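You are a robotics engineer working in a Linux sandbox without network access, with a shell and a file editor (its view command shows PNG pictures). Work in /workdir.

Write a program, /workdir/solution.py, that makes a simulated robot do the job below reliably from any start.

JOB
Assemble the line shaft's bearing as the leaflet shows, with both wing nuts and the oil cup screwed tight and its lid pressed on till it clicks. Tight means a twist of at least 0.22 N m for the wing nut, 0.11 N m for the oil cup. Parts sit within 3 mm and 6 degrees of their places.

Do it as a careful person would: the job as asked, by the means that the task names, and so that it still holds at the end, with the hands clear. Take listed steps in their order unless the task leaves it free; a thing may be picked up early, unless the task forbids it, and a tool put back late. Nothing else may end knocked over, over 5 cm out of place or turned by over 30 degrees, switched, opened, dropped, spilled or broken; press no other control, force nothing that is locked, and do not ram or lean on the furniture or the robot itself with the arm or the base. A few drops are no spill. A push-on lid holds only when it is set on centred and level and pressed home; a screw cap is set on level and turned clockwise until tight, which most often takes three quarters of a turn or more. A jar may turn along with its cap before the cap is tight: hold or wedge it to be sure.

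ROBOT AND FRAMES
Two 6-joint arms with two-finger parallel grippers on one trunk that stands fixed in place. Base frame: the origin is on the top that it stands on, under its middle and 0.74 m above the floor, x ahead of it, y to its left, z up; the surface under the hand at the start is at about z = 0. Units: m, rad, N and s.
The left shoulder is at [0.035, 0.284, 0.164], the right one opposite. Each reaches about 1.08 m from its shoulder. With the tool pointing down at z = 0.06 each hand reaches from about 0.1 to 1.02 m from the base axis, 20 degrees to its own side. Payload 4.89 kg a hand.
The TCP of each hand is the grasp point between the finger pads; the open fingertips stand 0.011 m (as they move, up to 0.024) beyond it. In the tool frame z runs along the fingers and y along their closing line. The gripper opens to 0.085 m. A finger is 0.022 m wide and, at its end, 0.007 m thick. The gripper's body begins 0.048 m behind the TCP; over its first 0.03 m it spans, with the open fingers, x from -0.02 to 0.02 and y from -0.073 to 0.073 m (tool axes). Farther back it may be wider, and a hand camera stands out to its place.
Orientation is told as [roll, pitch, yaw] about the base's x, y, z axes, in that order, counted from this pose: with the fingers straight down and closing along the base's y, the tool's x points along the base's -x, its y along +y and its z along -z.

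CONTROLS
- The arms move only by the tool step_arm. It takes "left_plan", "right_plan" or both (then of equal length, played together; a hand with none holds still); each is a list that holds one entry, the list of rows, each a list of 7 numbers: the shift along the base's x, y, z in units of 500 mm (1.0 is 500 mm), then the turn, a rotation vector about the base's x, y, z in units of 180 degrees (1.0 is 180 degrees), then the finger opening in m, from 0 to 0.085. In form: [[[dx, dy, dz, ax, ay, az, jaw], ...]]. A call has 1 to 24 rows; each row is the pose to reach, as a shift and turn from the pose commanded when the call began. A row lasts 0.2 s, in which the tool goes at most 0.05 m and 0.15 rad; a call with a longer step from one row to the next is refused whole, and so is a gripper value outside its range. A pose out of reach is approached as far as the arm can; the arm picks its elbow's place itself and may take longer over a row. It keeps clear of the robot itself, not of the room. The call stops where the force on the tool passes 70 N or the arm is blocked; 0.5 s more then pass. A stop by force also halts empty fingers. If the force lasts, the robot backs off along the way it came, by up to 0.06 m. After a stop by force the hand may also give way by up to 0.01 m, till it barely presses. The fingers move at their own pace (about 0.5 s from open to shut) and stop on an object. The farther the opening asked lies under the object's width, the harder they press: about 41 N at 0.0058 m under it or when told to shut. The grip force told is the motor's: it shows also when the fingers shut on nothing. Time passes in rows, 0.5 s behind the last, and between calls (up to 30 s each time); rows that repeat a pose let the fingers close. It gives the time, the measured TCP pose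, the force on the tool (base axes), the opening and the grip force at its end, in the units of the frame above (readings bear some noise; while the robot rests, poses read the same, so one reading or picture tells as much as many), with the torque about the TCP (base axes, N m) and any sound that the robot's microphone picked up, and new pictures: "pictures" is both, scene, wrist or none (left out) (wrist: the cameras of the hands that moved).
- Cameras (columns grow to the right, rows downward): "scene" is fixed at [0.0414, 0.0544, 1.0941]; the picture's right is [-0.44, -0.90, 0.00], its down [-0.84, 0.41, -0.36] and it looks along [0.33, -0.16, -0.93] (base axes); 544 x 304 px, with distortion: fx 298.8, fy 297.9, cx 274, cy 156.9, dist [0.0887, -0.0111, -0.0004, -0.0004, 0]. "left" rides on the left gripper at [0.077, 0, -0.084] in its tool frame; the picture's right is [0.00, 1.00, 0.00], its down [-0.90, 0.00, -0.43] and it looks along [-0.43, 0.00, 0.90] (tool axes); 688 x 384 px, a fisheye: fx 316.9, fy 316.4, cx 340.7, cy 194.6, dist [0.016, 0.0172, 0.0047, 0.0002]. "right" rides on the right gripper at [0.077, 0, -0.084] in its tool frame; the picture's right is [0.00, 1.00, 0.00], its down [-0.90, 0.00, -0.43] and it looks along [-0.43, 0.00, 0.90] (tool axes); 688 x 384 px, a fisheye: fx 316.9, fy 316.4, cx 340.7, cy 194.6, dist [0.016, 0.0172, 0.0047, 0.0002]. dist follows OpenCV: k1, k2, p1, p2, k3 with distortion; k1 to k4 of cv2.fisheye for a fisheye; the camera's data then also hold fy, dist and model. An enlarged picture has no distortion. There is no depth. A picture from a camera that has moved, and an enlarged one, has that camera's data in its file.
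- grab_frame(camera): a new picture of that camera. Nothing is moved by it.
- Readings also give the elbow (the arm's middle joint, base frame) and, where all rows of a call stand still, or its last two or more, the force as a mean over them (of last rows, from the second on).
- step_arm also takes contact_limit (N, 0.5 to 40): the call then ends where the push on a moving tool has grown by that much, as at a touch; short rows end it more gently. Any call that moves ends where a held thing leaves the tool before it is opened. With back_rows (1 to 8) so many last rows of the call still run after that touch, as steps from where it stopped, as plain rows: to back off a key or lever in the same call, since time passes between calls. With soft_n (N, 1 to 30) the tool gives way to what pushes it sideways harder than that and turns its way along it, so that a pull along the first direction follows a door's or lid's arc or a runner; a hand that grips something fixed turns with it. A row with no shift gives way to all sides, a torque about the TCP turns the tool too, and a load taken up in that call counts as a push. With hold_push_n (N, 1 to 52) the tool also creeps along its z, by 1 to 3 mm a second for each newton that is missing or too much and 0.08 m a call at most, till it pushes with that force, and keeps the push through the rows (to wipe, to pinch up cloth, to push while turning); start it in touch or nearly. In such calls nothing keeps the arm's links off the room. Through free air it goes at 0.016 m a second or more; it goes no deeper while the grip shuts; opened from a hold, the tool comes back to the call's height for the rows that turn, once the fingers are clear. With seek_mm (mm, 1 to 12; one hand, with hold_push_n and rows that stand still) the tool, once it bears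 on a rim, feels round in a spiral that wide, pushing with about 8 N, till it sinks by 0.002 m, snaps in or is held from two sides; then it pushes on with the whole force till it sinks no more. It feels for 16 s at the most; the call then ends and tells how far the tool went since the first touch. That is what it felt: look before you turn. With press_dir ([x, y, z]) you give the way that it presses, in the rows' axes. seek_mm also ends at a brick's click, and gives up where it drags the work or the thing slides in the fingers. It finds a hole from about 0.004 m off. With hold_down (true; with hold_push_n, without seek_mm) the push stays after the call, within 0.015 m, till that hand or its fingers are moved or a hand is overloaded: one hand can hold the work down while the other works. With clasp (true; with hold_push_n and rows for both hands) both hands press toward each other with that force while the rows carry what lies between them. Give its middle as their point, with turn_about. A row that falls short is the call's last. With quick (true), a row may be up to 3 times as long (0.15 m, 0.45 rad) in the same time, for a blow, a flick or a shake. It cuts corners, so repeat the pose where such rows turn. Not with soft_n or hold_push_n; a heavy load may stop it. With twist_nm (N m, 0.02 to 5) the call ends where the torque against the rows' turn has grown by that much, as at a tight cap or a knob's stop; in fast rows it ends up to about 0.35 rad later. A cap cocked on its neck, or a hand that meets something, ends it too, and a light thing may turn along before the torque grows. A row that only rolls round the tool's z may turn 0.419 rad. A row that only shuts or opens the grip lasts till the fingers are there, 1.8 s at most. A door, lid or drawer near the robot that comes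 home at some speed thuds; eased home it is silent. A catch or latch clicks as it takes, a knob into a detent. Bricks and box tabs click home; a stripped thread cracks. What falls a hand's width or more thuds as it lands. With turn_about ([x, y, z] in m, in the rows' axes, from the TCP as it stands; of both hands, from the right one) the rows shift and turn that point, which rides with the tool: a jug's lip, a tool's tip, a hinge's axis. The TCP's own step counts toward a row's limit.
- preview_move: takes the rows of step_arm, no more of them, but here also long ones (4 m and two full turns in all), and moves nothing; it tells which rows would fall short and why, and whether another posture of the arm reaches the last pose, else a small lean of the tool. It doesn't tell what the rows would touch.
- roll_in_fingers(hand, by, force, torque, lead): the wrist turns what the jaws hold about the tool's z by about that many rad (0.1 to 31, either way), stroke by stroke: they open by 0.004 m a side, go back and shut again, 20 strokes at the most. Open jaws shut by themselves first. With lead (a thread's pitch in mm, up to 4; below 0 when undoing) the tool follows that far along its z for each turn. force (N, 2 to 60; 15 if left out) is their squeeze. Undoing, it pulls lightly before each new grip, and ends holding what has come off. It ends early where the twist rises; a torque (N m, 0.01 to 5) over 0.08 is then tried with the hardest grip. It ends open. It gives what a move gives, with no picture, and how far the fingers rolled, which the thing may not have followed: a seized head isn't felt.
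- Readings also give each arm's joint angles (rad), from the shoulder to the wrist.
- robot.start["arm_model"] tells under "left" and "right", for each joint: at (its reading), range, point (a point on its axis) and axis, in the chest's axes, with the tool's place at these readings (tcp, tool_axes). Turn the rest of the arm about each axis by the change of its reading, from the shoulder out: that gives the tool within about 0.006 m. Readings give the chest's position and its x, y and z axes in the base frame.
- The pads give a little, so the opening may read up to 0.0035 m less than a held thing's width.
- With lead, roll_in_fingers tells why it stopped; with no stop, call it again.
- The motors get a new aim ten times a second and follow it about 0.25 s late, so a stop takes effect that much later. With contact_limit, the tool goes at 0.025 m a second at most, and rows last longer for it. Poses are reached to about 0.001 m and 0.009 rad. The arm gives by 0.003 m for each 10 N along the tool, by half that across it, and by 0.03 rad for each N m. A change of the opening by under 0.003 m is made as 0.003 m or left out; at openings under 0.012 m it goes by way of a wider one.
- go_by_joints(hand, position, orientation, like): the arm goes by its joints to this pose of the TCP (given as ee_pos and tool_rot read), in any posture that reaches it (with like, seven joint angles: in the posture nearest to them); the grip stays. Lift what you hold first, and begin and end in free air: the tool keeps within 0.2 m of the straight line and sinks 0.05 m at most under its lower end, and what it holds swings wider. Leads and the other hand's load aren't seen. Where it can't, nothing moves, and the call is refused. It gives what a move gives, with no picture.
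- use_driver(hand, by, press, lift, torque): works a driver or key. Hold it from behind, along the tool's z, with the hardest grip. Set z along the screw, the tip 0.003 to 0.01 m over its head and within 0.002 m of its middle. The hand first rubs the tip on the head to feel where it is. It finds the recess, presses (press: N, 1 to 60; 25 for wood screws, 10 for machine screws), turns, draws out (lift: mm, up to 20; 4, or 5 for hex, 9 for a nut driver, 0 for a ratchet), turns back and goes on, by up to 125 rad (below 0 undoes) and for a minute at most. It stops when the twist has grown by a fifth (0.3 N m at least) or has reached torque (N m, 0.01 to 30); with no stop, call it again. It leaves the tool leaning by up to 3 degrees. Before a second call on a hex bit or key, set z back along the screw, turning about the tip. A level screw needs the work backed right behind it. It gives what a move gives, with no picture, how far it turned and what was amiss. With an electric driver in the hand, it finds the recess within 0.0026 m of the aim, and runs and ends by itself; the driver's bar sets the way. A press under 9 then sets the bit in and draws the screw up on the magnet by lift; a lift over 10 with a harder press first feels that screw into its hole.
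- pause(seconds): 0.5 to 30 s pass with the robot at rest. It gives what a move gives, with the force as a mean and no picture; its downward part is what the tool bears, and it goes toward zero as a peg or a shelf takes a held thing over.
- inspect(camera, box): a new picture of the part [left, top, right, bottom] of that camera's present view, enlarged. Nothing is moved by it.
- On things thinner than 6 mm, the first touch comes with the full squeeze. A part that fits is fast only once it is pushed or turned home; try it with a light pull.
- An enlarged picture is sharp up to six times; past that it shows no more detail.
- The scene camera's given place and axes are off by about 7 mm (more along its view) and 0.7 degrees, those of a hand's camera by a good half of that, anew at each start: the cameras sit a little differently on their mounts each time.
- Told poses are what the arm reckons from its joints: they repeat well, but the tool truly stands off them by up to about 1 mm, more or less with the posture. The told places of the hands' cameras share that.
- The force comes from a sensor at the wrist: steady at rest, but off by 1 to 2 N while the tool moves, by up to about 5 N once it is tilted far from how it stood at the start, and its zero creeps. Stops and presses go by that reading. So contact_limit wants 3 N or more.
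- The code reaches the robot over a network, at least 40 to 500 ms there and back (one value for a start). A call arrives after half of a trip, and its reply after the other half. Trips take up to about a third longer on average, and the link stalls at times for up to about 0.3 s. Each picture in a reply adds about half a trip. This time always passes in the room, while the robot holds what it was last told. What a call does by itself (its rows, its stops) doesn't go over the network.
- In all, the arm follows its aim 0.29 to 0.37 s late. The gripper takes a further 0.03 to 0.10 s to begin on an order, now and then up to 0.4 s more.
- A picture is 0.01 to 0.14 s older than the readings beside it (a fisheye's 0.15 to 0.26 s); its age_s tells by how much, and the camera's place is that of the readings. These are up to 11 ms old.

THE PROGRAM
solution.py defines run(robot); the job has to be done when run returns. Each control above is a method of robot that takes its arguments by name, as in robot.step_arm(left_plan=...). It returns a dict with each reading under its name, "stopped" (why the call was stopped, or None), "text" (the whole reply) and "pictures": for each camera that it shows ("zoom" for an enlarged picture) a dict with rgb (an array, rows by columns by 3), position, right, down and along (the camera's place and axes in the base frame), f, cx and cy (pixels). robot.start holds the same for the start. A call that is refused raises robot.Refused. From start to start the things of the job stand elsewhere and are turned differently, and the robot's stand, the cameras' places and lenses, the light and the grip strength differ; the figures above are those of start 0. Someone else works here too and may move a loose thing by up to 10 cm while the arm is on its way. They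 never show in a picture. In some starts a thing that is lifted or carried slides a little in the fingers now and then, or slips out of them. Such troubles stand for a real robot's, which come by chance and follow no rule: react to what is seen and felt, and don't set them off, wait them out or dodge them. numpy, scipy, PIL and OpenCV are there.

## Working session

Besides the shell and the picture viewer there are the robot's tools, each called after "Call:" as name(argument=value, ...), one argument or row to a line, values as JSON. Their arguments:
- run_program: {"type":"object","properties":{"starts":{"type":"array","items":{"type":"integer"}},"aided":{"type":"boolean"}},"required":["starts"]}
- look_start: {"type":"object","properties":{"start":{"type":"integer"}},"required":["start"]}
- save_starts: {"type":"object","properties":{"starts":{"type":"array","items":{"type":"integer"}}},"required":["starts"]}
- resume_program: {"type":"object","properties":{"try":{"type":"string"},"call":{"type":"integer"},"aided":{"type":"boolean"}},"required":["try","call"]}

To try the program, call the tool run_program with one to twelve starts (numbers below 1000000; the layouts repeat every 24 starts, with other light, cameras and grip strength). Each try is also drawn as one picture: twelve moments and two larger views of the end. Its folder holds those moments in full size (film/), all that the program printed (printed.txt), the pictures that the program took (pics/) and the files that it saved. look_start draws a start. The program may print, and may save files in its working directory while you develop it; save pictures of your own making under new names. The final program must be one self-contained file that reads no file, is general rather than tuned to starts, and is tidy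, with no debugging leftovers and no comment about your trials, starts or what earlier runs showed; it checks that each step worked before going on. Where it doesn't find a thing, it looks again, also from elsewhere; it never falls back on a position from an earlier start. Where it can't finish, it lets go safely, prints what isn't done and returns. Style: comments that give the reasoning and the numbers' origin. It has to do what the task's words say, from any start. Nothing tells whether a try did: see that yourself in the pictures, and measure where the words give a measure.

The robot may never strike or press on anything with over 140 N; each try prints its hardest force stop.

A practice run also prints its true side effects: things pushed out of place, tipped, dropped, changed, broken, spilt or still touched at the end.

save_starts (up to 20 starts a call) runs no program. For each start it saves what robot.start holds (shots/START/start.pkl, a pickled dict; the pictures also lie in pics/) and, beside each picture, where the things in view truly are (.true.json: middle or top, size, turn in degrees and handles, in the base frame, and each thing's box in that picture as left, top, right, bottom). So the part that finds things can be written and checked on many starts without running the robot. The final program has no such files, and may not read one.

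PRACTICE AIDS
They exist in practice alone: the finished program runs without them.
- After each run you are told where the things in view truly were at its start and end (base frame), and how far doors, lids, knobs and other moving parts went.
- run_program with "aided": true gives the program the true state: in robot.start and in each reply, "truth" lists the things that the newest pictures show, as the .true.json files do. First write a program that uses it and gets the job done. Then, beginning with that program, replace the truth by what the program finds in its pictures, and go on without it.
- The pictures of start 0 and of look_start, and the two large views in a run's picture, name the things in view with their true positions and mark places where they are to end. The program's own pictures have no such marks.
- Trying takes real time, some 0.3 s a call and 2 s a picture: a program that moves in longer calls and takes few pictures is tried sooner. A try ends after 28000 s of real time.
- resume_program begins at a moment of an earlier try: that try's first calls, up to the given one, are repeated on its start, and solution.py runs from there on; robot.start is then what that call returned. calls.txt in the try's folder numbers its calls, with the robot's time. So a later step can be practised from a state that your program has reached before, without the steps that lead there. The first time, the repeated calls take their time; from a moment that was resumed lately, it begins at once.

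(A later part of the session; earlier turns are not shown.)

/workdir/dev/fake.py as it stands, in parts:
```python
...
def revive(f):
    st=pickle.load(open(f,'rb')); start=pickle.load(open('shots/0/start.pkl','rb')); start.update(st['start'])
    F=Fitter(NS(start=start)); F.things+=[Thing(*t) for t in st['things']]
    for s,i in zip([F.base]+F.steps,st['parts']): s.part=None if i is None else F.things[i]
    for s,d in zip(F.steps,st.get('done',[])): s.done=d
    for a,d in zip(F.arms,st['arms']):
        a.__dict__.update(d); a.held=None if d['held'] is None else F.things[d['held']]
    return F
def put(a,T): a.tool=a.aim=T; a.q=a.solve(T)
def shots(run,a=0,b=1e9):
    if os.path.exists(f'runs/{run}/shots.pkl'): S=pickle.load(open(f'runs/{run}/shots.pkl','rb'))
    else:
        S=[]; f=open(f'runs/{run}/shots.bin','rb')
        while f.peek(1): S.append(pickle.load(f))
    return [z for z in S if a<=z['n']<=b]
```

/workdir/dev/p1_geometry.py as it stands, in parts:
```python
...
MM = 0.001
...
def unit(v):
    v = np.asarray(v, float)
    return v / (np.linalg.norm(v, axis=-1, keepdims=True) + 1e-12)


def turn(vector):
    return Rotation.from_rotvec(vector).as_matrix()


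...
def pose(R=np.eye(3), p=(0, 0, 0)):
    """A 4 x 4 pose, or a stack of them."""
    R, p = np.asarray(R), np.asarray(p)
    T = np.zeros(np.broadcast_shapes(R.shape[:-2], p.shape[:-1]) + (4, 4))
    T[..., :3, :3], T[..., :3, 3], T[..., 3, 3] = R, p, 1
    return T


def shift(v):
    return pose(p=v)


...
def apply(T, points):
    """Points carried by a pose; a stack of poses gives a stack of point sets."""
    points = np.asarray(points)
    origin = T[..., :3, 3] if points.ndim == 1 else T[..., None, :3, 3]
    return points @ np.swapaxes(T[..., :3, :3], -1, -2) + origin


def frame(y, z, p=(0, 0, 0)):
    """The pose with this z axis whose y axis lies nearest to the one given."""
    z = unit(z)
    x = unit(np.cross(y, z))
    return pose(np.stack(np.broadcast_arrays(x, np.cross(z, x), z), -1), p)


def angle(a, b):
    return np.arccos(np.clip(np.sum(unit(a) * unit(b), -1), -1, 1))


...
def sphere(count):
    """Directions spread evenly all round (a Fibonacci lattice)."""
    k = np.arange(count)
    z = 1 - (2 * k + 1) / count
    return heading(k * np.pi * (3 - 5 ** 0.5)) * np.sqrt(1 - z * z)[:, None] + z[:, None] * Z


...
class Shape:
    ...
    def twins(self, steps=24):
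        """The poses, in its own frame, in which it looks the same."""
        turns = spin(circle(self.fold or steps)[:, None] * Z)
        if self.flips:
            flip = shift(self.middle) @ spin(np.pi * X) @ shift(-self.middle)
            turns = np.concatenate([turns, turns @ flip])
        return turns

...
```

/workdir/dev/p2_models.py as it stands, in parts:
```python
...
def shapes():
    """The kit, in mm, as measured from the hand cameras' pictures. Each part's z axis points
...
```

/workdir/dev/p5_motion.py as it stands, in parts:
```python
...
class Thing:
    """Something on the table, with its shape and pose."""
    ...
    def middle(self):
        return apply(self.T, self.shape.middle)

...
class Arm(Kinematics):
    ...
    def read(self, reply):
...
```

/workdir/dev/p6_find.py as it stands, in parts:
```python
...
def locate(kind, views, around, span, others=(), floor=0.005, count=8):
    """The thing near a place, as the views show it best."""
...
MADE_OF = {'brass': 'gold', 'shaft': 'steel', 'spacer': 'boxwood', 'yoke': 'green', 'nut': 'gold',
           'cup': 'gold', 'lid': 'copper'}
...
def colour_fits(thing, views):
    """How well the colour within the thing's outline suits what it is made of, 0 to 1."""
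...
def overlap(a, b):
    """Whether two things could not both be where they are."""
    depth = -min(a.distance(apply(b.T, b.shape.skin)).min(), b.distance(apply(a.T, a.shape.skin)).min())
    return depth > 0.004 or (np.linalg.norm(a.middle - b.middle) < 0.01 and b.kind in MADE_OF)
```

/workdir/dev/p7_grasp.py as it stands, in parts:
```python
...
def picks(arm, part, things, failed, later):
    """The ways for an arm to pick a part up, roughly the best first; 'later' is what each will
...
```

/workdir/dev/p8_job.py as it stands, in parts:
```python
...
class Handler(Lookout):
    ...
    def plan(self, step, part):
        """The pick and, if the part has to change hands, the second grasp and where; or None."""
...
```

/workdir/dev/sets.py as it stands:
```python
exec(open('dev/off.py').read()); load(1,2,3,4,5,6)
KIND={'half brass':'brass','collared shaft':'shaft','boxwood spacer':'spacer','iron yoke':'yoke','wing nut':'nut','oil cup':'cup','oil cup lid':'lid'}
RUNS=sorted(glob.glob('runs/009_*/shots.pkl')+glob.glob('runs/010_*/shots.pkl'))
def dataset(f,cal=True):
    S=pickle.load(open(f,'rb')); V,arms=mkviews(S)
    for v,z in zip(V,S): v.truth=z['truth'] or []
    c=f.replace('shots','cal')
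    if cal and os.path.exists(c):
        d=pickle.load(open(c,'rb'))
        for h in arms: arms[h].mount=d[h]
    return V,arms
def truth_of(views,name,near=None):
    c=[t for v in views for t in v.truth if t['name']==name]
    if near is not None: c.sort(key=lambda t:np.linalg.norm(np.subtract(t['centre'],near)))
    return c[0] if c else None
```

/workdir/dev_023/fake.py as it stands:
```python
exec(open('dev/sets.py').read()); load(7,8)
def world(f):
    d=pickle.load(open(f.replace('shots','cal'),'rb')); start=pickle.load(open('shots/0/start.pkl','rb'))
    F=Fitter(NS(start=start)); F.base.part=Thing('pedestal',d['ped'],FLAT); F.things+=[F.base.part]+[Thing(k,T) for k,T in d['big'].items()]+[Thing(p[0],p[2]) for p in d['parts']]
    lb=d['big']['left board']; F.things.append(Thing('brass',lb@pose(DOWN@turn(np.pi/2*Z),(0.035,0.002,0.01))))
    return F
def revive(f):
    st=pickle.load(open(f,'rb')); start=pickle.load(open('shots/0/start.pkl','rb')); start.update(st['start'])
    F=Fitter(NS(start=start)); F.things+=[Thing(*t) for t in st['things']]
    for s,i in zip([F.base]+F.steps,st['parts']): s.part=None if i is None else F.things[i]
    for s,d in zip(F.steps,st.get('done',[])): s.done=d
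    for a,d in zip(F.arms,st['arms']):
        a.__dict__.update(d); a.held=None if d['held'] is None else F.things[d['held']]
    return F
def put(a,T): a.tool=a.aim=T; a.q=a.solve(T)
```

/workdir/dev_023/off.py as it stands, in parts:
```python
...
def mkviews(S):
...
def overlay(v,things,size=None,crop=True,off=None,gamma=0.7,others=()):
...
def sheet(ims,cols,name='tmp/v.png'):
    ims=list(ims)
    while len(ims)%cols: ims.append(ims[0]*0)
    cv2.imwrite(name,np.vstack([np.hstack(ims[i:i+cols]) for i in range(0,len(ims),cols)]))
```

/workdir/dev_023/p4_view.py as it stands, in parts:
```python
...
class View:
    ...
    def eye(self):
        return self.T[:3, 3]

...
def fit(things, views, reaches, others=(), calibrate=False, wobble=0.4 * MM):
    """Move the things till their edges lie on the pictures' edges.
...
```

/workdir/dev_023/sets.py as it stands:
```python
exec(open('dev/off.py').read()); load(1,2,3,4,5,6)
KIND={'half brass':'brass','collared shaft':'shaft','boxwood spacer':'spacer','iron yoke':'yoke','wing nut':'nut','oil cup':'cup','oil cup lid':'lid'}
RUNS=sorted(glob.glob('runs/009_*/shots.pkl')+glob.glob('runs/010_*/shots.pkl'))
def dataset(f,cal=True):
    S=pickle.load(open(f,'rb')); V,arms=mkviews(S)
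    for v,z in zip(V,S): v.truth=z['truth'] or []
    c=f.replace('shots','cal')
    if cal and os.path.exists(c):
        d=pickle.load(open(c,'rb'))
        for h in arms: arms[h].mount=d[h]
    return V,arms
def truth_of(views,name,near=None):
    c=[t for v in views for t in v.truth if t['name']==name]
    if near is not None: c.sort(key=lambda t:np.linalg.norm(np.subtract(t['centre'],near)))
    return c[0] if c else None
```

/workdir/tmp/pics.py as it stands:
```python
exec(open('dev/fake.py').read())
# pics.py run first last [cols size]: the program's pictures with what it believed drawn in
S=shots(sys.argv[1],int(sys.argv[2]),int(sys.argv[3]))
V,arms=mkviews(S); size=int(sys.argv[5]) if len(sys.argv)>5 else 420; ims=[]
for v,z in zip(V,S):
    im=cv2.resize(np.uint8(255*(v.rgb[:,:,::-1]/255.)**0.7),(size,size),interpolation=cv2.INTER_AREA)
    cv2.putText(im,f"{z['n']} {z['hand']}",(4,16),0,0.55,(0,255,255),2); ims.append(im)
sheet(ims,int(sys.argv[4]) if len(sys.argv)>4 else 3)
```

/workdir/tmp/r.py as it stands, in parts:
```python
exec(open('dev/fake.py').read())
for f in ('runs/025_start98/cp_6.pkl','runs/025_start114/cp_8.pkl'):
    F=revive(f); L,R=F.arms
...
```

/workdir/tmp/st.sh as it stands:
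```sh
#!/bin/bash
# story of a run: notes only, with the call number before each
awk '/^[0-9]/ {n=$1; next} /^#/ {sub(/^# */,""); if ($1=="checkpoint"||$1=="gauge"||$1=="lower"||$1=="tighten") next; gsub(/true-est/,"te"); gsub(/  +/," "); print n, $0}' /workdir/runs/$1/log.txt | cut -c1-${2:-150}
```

```bash
cd /workdir && cat > tmp/x.py <<'E'
exec(open('dev/fake.py').read())
def setup(run,a,b,cp):
    S=shots(run,a,b); V,arms=mkviews(S); F=revive(f'runs/{run}/{cp}.pkl')
    for h,z in ((z['hand'],z) for z in S): arms[h].mount=z['mount']
    things=[Thing(k,T) for k,T in S[-1]['things']]
    return S,V,F,things
if __name__=='__main__':
    ims=[]
    for run,a,b,at in (('025_start96',190,196,(0.3429,0.1511,0.0166)),('025_start115',160,168,None)):
        S,V,F,things=setup(run,a,b,'cp_0')
        tr=[t for t in S[-1]['truth'] if 'shaft' in t['name']][0]; print([z['n'] for z in S],tr)
        at=np.array(tr['centre']); V=V[-2:]
        t=locate('shaft',V,at,0.014,things,0.005); print(t.match,t.middle,colour_fits(t,V),[o.kind for o in things if overlap(t,o)])
        for v in V:
            c=Thing('shaft',t.T); fit([c],[v],[1*MM],things); print('  ',c.match,c.shown)
        ims+=[overlay(v,[t],500,others=things) for v in V]
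    sheet(ims,2)
E
python tmp/x.py; tmp/st.sh 025_start115 | sed -n 12,40p
```

```text
[190, 193, 196] {'name': 'collared shaft', 'centre': [0.342, 0.15, 0.019], 'size': [0.036, 0.11, 0.036], 'yaw': 103.0, 'tilt': 154, 'foot_top_z': [-0.007, 0.044]}
0.6480902358559952 [0.34211668 0.15017686 0.01827313] 0.9274782873832597 []
   0.5962185802214083 0.9802890932982917
   0.5851235845441254 1.0
[161, 165, 168] {'name': 'collared shaft', 'centre': [0.472, 0.113, 0.018], 'size': [0.036, 0.11, 0.036], 'yaw': 26.0, 'tilt': 144, 'foot_top_z': [-0.007, 0.043]}
0.3857375906893159 [0.47410085 0.11306722 0.01845494] 0.9756553248315949 []
   0.38844162753316425 1.0
   0.40784158816436256 1.0
55 examine brass 0.83 [0.2103 0.4134 0.0125] 1.0 te [-0.3 0.6 0.5] tilt 0 yaw -3.0
55 plan ('left', 2.79, 0.052, 0.003, None)
86 inspect 0.75 0.85 [0.3, -0.2, 2.9] te [ 0.7 1. -0.6] tilt 0 yaw 115.0
86 ==== shaft
96 examine shaft 0.7 [0.3701 0.2219 0.03 ] 90.0 te [-0.1 2.1 -1. ] tilt 3 yaw -90.0
96 plan ('left', 1.21, 0.025, 0.006, None)
107 INJECT drop shaft [0.31 0.068 0.135] in pedestal frame [ 0.03 -0.068 0.134]
109 shaft: the shaft has slipped out
118 examine shaft 0.69 [0.3097 0.0684 0.0424] 90.0 te [162.3 44.6 -24.4] tilt 144 yaw 26.0
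118 shaft: the shaft is not where it was
161 found shaft [0.472 0.112 0.018] 0.62 te [ 0.3 1.4 -0.4] tilt 144 yaw 26.0
168 examine shaft 0.62 [0.4717 0.1116 0.0184] 90.0 te [ 0.3 1.4 -0.4] tilt 144 yaw 26.0
168 shaft: the shaft is not where it was
213 found shaft [0.473 0.112 0.018] 0.57 te [-0.6 1.3 0.1] tilt 144 yaw 26.0
220 examine shaft 0.7 [0.4718 0.1121 0.0188] 90.0 te [ 0.2 0.9 -0.8] tilt 144 yaw 26.0
220 plan ('left', 1.21, 0.025, 0.006, None)
230 shaft: the shaft has slipped out
240 examine shaft 0.69 [0.425 0.0628 0.0182] 90.0 te [-0. 1.2 -0.2] tilt 135 yaw -72.0
240 plan ('left', 1.21, 0.025, 0.006, None)
270 inspect 0.74 0.79 [0.5, 0.0, 2.5] te [ 1. 1.2 -0.6] tilt 137 yaw -65.0
270 ==== upper half brass
280 examine brass 0.84 [0.365 0.2852 0.0234] 180.0 te [-0. 1.8 -0.4] tilt 180 yaw 90.0
280 plan ('left', 1.76, 0.038, 0.003, None)
290 INJECT drop brass [0.346 0.142 0.113] in pedestal frame [ 0.082 -0.132 0.113]
293 upper half brass: the brass has slipped out
302 examine brass 0.84 [0.3464 0.1419 0.0093] 180.0 te [ 18.6 -41.9 16.7] tilt 90 yaw 73.0
302 upper half brass: the brass is not where it was
347 found brass [0.365 0.099 0.025] 0.57 te [0.4 1.2 1. ] tilt 90 yaw 73.0
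354 examine brass 0.82 [0.3646 0.0991 0.0263] 90.0 te [ 0.4 0.9 -0.3] tilt 90 yaw 73.0
```

View /workdir/tmp/v.png

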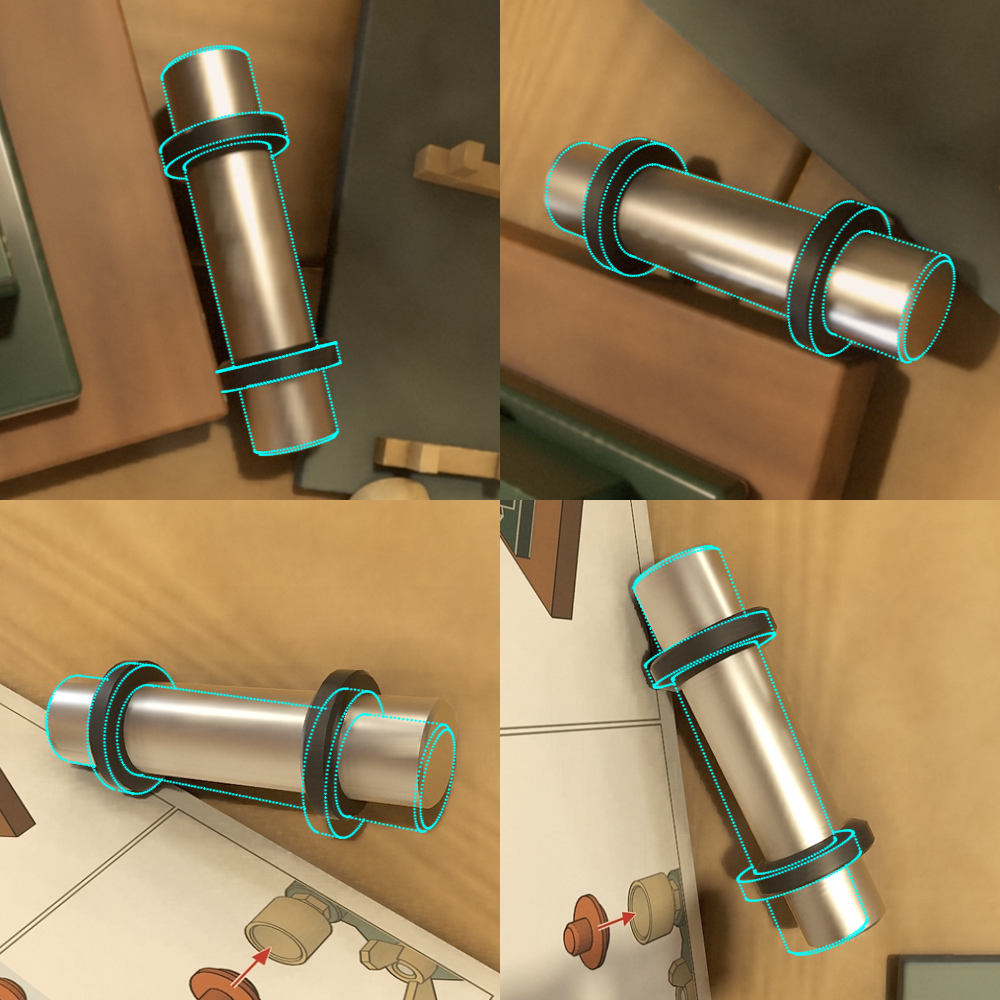

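```bash
cd /workdir && grep -n "inspect" runs/025_start105/log.txt | awk -F'[: ]' '$2>=540 && $2<=600 {printf "%s%s ", $2, substr($4,1,1)}'; echo; python tmp/pics.py 025_start105 546 597 5 380
```

```text
546l 549l 552l 555l 558l 561l 565l 568l 571l 574l 578r 581r 584r 588r 591r 594r 597r 600r 
```

View /workdir/tmp/v.png

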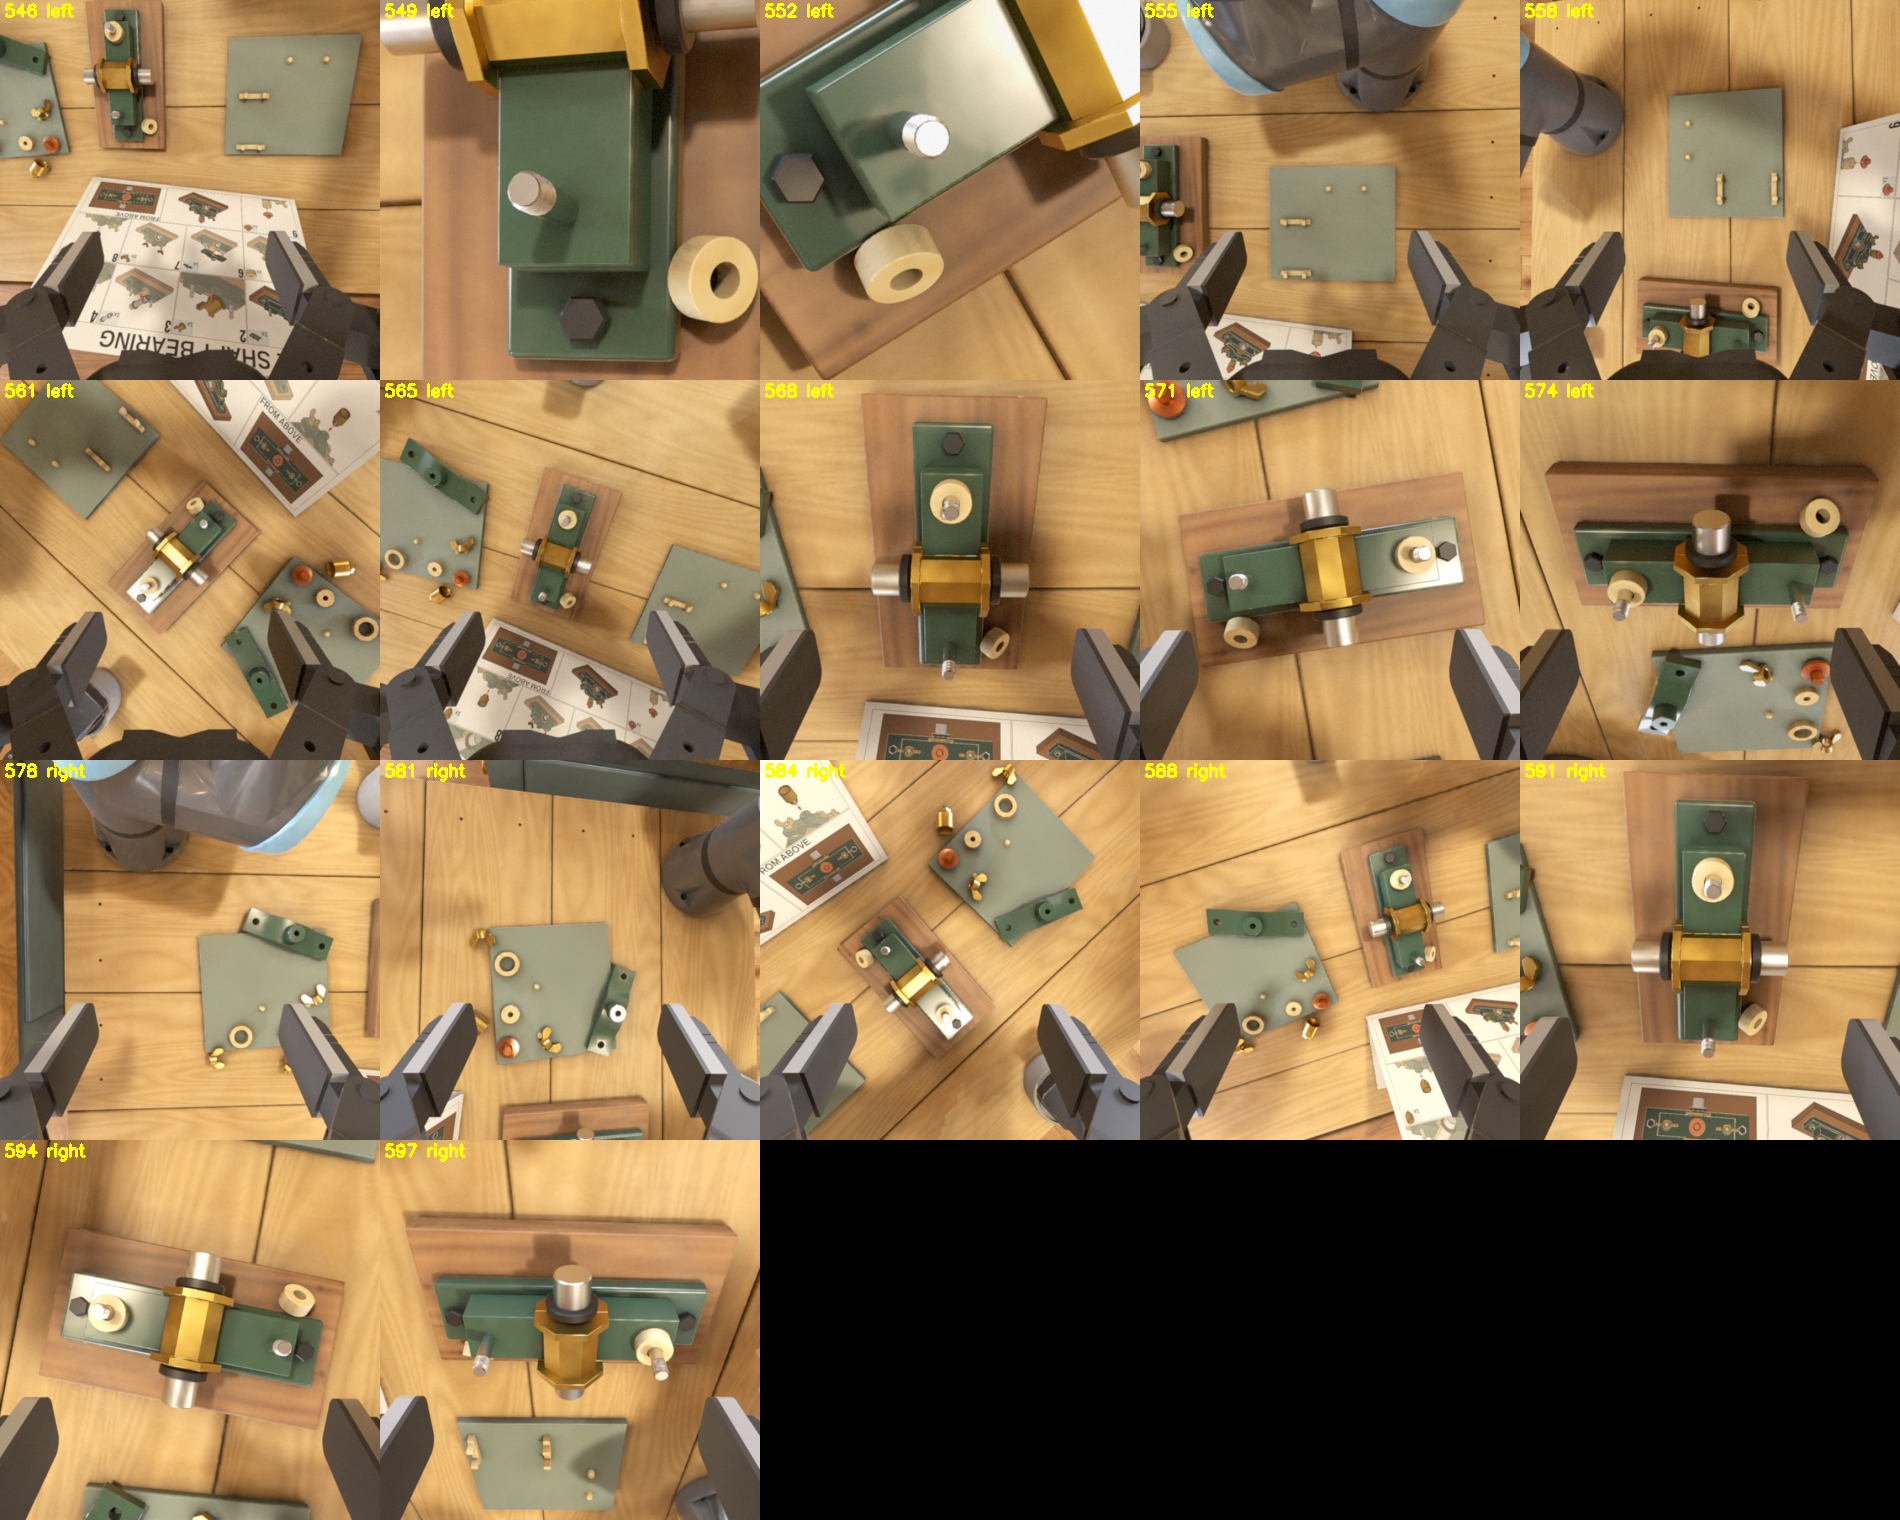

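```bash
cd /workdir && cat > tmp/stable.py <<'E'
exec(open('dev/fake.py').read())
from scipy.spatial import ConvexHull
def stable(kind):
    s=shapes()[kind]; idx=np.argwhere(s.grid<0); com=(idx*s.voxel+s.origin).mean(0)
    ups=sphere(6000); h=-(ups@(s.points[::2]-com).T).min(1)
    from scipy.spatial import cKDTree
    tree=cKDTree(ups); out=[]
    for k in np.argsort(h):
        nb=tree.query_ball_point(ups[k],0.13)
        if h[k]<=h[nb].min()+1e-9:
            u=ups[k]
            from scipy.optimize import minimize
            u=unit(minimize(lambda v:-((s.points-com)@unit(v)).min(),u,method='Nelder-Mead',options=dict(initial_simplex=u+np.vstack([0*X,0.03*np.eye(3)]))).x)
            tw=s.twins(72)[:,:3,:3]@u
            if all(angle(tw,o).min()>0.15 for o in out) and not (kind=='cup' and any(abs(o[2]-u[2])<0.1 for o in out)): out.append(u)
    return out
if __name__=='__main__':
    F=revive('runs/025_start114/cp_8.pkl')
    for a in F.arms: a.held=None; put(a,a.rest); a.width=0.085
    keep=[t for t in F.things if t.kind not in MADE_OF]
    print([(t.kind,np.round(t.middle,2)) for t in keep])
    for n,step in enumerate(F.steps):
        F.things[:]=keep
        for s in F.steps: s.part=None
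        for s in F.steps[:n]: s.part=Thing(s.kind,s.target); F.things.append(s.part)
        if n in (4,7) or (len(sys.argv)>1 and step.kind not in sys.argv[1].split(',')): continue
        for u in stable(step.kind):
            res=[]
            for yaw,at in ((0.3,(0.33,0.46)),(1.9,(0.33,0.46)),(3.5,(0.3,-0.44)),(5.0,(0.3,-0.44))):
                R=turn(yaw*Z)@frame(Y+0.01*X,u)[:3,:3].T; part=Thing(step.kind,pose(R)); part.T=shift(np.r_[np.array(at)-part.middle[:2],-apply(part.T,part.shape.points)[:,2].min()])@part.T
                F.things.append(part); t0=time.time(); plan=F.plan(step,part); F.things.pop()
                res.append('-----' if not plan else f"{'H' if plan[1] else 'D'}{plan[0].cost:.1f}")
            print(step.name,np.round(u,2),f'h{part.middle[2]*1000:.0f}',res,flush=True)
E
timeout 550 python tmp/stable.py
```

```text
[('pedestal', array([0.29, 0.07, 0.05])), ('leaflet', array([0.6 , 0.04, 0.13])), ('left board', array([0.33, 0.34, 0.01])), ('right board', array([ 0.34, -0.22,  0.01]))]
lower half brass [ 0. -0. -1.] h12 ['-----', '-----', 'H4.7', 'H4.7']
lower half brass [-0.  0.  1.] h12 ['-----', '-----', 'D2.0', '-----']
lower half brass [0.71 0.   0.71] h16 ['-----', '-----', 'D1.2', '-----']
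lower half brass [ 0.  1. -0.] h26 ['-----', 'H1.6', '-----', '-----']
shaft [-1.   -0.08 -0.  ] h18 ['D1.2', 'D1.6', 'D2.1', 'D1.4']
shaft [-0.  0.  1.] h55 ['-----', '-----', '-----', '-----']
upper half brass [ 0. -0. -1.] h12 ['-----', '-----', 'D5.1', 'D5.1']
upper half brass [-0.  0.  1.] h12 ['-----', '-----', 'H2.1', '-----']
upper half brass [0.71 0.   0.71] h16 ['-----', 'H2.4', 'H0.5', 'H2.6']
upper half brass [ 0.  1. -0.] h26 ['-----', '-----', '-----', '-----']
first spacer [-0.  0.  1.] h6 ['D2.0', 'D2.4', 'D1.6', 'D1.6']
first spacer [-0.52 -0.85  0.  ] h13 ['H0.9', 'H0.7', 'D4.2', 'H0.2']
yoke [ 0. -0.  1.] h19 ['D0.4', 'D0.4', 'D0.9', 'D0.9']
yoke [ 0.  1. -0.] h20 ['D3.9', 'H0.6', 'H1.5', 'H2.0']
yoke [ 0.  0. -1.] h19 ['H0.5', 'H0.4', 'H0.5', 'H2.1']
first wing nut [-0.    0.9  -0.44] h7 ['-----', '-----', '-----', 'H1.8']
first wing nut [-0.23 -0.97 -0.1 ] h9 ['-----', '-----', '-----', '-----']
first wing nut [-0.  0.  1.] h12 ['-----', '-----', 'D3.4', 'D3.4']
oil cup [ 0.73 -0.42  0.53] h14 ['H1.0', '-----', '-----', 'D1.5']
oil cup [0.65 0.76 0.  ] h15 ['H0.9', 'H1.9', 'H2.9', 'H0.4']
oil cup [ 0.  0. -1.] h19 ['H2.0', 'H2.0', 'H1.5', 'H1.3']
oil cup [-0.  0.  1.] h19 ['D0.2', 'D0.2', 'D1.7', 'D1.7']
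lid [-0.  0.  1.] h12 ['D1.1', 'D1.1', 'D2.6', 'D2.6']
lid [ 0.36 -0.71 -0.6 ] h11 ['H1.0', 'H1.2', 'H0.3', 'H0.1']
lid [-0.  0. -1.] h12 ['H0.5', 'H0.6', 'H0.5', 'H0.5']
```

```bash
cd /workdir && cat > tmp/map.py <<'E'
exec(open('tmp/stable.py').read().split("if __name__")[0])
F=revive('runs/025_start114/cp_8.pkl')
for a in F.arms: a.held=None; put(a,a.rest); a.width=0.085
keep=[t for t in F.things if t.kind not in MADE_OF]
for t in keep:
    if 'board' in t.kind: t.T=shift(-0.05*Z)@t.T
kind=sys.argv[1]; u=unit(eval(sys.argv[2])); rng=np.random.default_rng(0)
F.things[:]=keep
print('     '+' '.join(f'{y:5.2f}' for y in np.arange(-0.5,-0.05,0.05)))
for x in np.arange(0.05,0.56,0.05):
    row=[]
    for y in np.arange(-0.5,-0.05,0.05):
        s=''
        for yaw in (0.3,1.1,1.9):
            R=turn(yaw*Z)@frame(Y+0.01*X,u)[:3,:3].T; part=Thing(kind,pose(R)); part.T=shift(np.r_[np.array([x,y])-part.middle[:2],-apply(part.T,part.shape.points)[:,2].min()])@part.T
            if any(overlap(part,t) for t in keep): s+='#'; continue
            c=''
            for a in F.arms[::-1]:
                if next(picks(a,part,keep,[],0),None): c=a.name[0].upper(); break
            s+=c or '.'
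        row.append(f'{s:>5}')
    print(f'{x:.2f} '+' '.join(row),flush=True)
E
(timeout 550 python tmp/map.py brass "[0,0,1]" > tmp/m1.txt &  timeout 550 python tmp/map.py nut "[0,0.9,-0.44]" > tmp/m2.txt; wait); cat tmp/m1.txt tmp/m2.txt
```

```text
     -0.50 -0.45 -0.40 -0.35 -0.30 -0.25 -0.20 -0.15 -0.10
0.05   ...   ...   ...   ...   RRR   RRR   RRR   RRR   RRR
0.10   ...   ...   ...   ...   RRR   RRR   RRR   RRR   RRR
0.15   ...   ...   R..   RRR   RRR   RRR   RRR   RRR   RRR
0.20   .R.   RRR   RRR   RRR   RRR   RRR   RRR   RRR   RRR
0.25   .R.   RRR   RRR   RRR   RRR   RRR   RRR   RRR   RRR
0.30   .R.   RRR   RRR   RRR   RRR   RRR   RRR   RRR   RRR
0.35   .R.   RRR   RRR   RRR   RRR   RRR   RRR   RRR   RRR
0.40   RRR   RRR   RRR   RRR   RRR   RRR   RRR   RRR   RRR
0.45   RRR   RRR   RRR   RRR   RRR   RRR   RRR   RRR   RRR
0.50   RRR   RRR   RRR   RRR   RRR   RRR   RRR   ###   ###
0.55   RRR   RRR   RRR   RRR   RRR   RRR   RRR   ###   ###
     -0.50 -0.45 -0.40 -0.35 -0.30 -0.25 -0.20 -0.15 -0.10
0.05   ...   ...   ...   ...   RR.   RRR   RRR   RRR   RR.
0.10   ...   ...   ...   ...   R.R   RRR   RRR   RRR   RRR
0.15   ...   ...   ..R   ..R   R.R   RRR   RRR   RRR   RRR
0.20   ...   ..R   ..R   RRR   RRR   RRR   RRR   RRR   RRR
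0.25   ...   ..R   .RR   RRR   RRR   RRR   RRR   RRR   RRR
0.30   ...   RRR   RRR   RRR   RRR   RRR   RRR   RRR   RRR
0.35   L..   RRR   RRR   RRR   RRR   RRR   RRR   RRR   RRR
0.40   R..   RRR   RRR   RRR   RRR   RRR   RRR   RRR   RRR
0.45   R..   RRR   RRR   RRR   RRR   RRR   RRR   RRR   RRR
0.50   R..   RRR   RRR   RRR   RRR   RRR   R.R   ###   ###
0.55   RL.   RRR   RRR   RRR   RRR   RRR   R..   ###   ###
```

```bash
cd /workdir && python - <<'E'
s=open('tmp/stable.py').read()
s=s.replace("    print([(t.kind,np.round(t.middle,2)) for t in keep])\n","    for t in keep:\n        if 'board' in t.kind: t.T=shift(-0.05*Z)@t.T\n")
s=s.replace("((0.3,(0.33,0.46)),(1.9,(0.33,0.46)),(3.5,(0.3,-0.44)),(5.0,(0.3,-0.44)))","((0.3,(0.33,0.3)),(1.9,(0.33,0.3)),(3.5,(0.33,-0.25)),(5.0,(0.33,-0.25)),(2.6,(0.33,-0.25)),(4.2,(0.33,0.3)))")
open('tmp/stable.py','w').write(s)
E
(timeout 550 python tmp/stable.py brass,shaft,spacer > tmp/m1.txt &  timeout 550 python tmp/stable.py yoke,nut,cup,lid > tmp/m2.txt; wait); cat tmp/m1.txt tmp/m2.txt
```

```text
lower half brass [ 0. -0. -1.] h12 ['H2.0', 'H2.0', 'H2.0', 'H2.0', 'H2.0', 'H2.0']
lower half brass [-0.  0.  1.] h12 ['D0.9', 'D0.9', 'D0.9', 'D0.9', 'D0.9', 'D0.9']
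lower half brass [0.71 0.   0.71] h16 ['D2.2', 'D1.2', 'D1.2', 'D1.2', 'D1.2', 'D1.2']
lower half brass [ 0.  1. -0.] h26 ['-----', 'H1.4', '-----', 'H1.7', '-----', 'H1.4']
shaft [-1.   -0.08 -0.  ] h18 ['D1.2', 'D1.2', 'D1.2', 'D1.2', 'D1.2', 'D1.2']
shaft [-0.  0.  1.] h55 ['-----', '-----', '-----', '-----', '-----', '-----']
upper half brass [ 0. -0. -1.] h12 ['D2.4', 'D2.4', 'D2.4', 'D2.4', 'D2.4', 'D2.4']
upper half brass [-0.  0.  1.] h12 ['H1.4', 'H1.4', 'H1.4', 'H1.4', 'H1.4', 'H1.4']
upper half brass [0.71 0.   0.71] h16 ['H0.1', 'H0.1', 'H0.1', 'H0.1', 'H0.1', 'H0.1']
upper half brass [ 0.  1. -0.] h26 ['-----', '-----', '-----', '-----', '-----', '-----']
first spacer [-0.  0.  1.] h6 ['D1.1', 'D1.1', 'D1.1', 'D1.1', 'D1.1', 'D1.1']
first spacer [-0.52 -0.85  0.  ] h13 ['D4.2', 'D4.2', 'D4.2', 'D4.2', 'D4.2', 'D4.2']
yoke [ 0. -0.  1.] h19 ['D0.4', 'D0.4', 'D0.4', 'D0.4', 'D0.4', 'D0.4']
yoke [ 0.  1. -0.] h20 ['D2.4', 'H0.6', 'H0.6', 'D2.4', 'D2.7', 'D2.4']
yoke [ 0.  0. -1.] h19 ['H0.5', 'H0.5', 'H0.5', 'H0.5', 'H0.5', 'H0.5']
first wing nut [-0.    0.9  -0.44] h7 ['H1.5', 'H1.5', 'H1.5', 'H1.5', 'H1.5', 'H1.6']
first wing nut [-0.23 -0.97 -0.1 ] h9 ['-----', '-----', '-----', '-----', '-----', '-----']
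first wing nut [-0.  0.  1.] h12 ['D0.9', 'D0.9', 'D0.9', 'D0.9', 'D0.9', 'D0.9']
oil cup [ 0.73 -0.42  0.53] h14 ['H0.8', 'H0.8', 'D1.5', 'D1.5', 'H0.8', 'D1.5']
oil cup [0.65 0.76 0.  ] h15 ['H0.3', 'H0.3', 'H0.4', 'H0.3', 'H0.3', 'H0.4']
oil cup [ 0.  0. -1.] h19 ['H1.2', 'H1.2', 'H1.2', 'H1.2', 'H1.2', 'H1.2']
oil cup [-0.  0.  1.] h19 ['D0.2', 'D0.2', 'D0.2', 'D0.2', 'D0.2', 'D0.2']
lid [-0.  0.  1.] h12 ['D0.6', 'D0.6', 'D0.6', 'D0.6', 'D0.6', 'D0.6']
lid [ 0.36 -0.71 -0.6 ] h11 ['H0.1', 'H0.1', 'H0.1', 'H0.1', 'H0.1', 'H0.1']
lid [-0.  0. -1.] h12 ['H0.4', 'H0.4', 'H0.4', 'H0.4', 'H0.4', 'H0.4']
```

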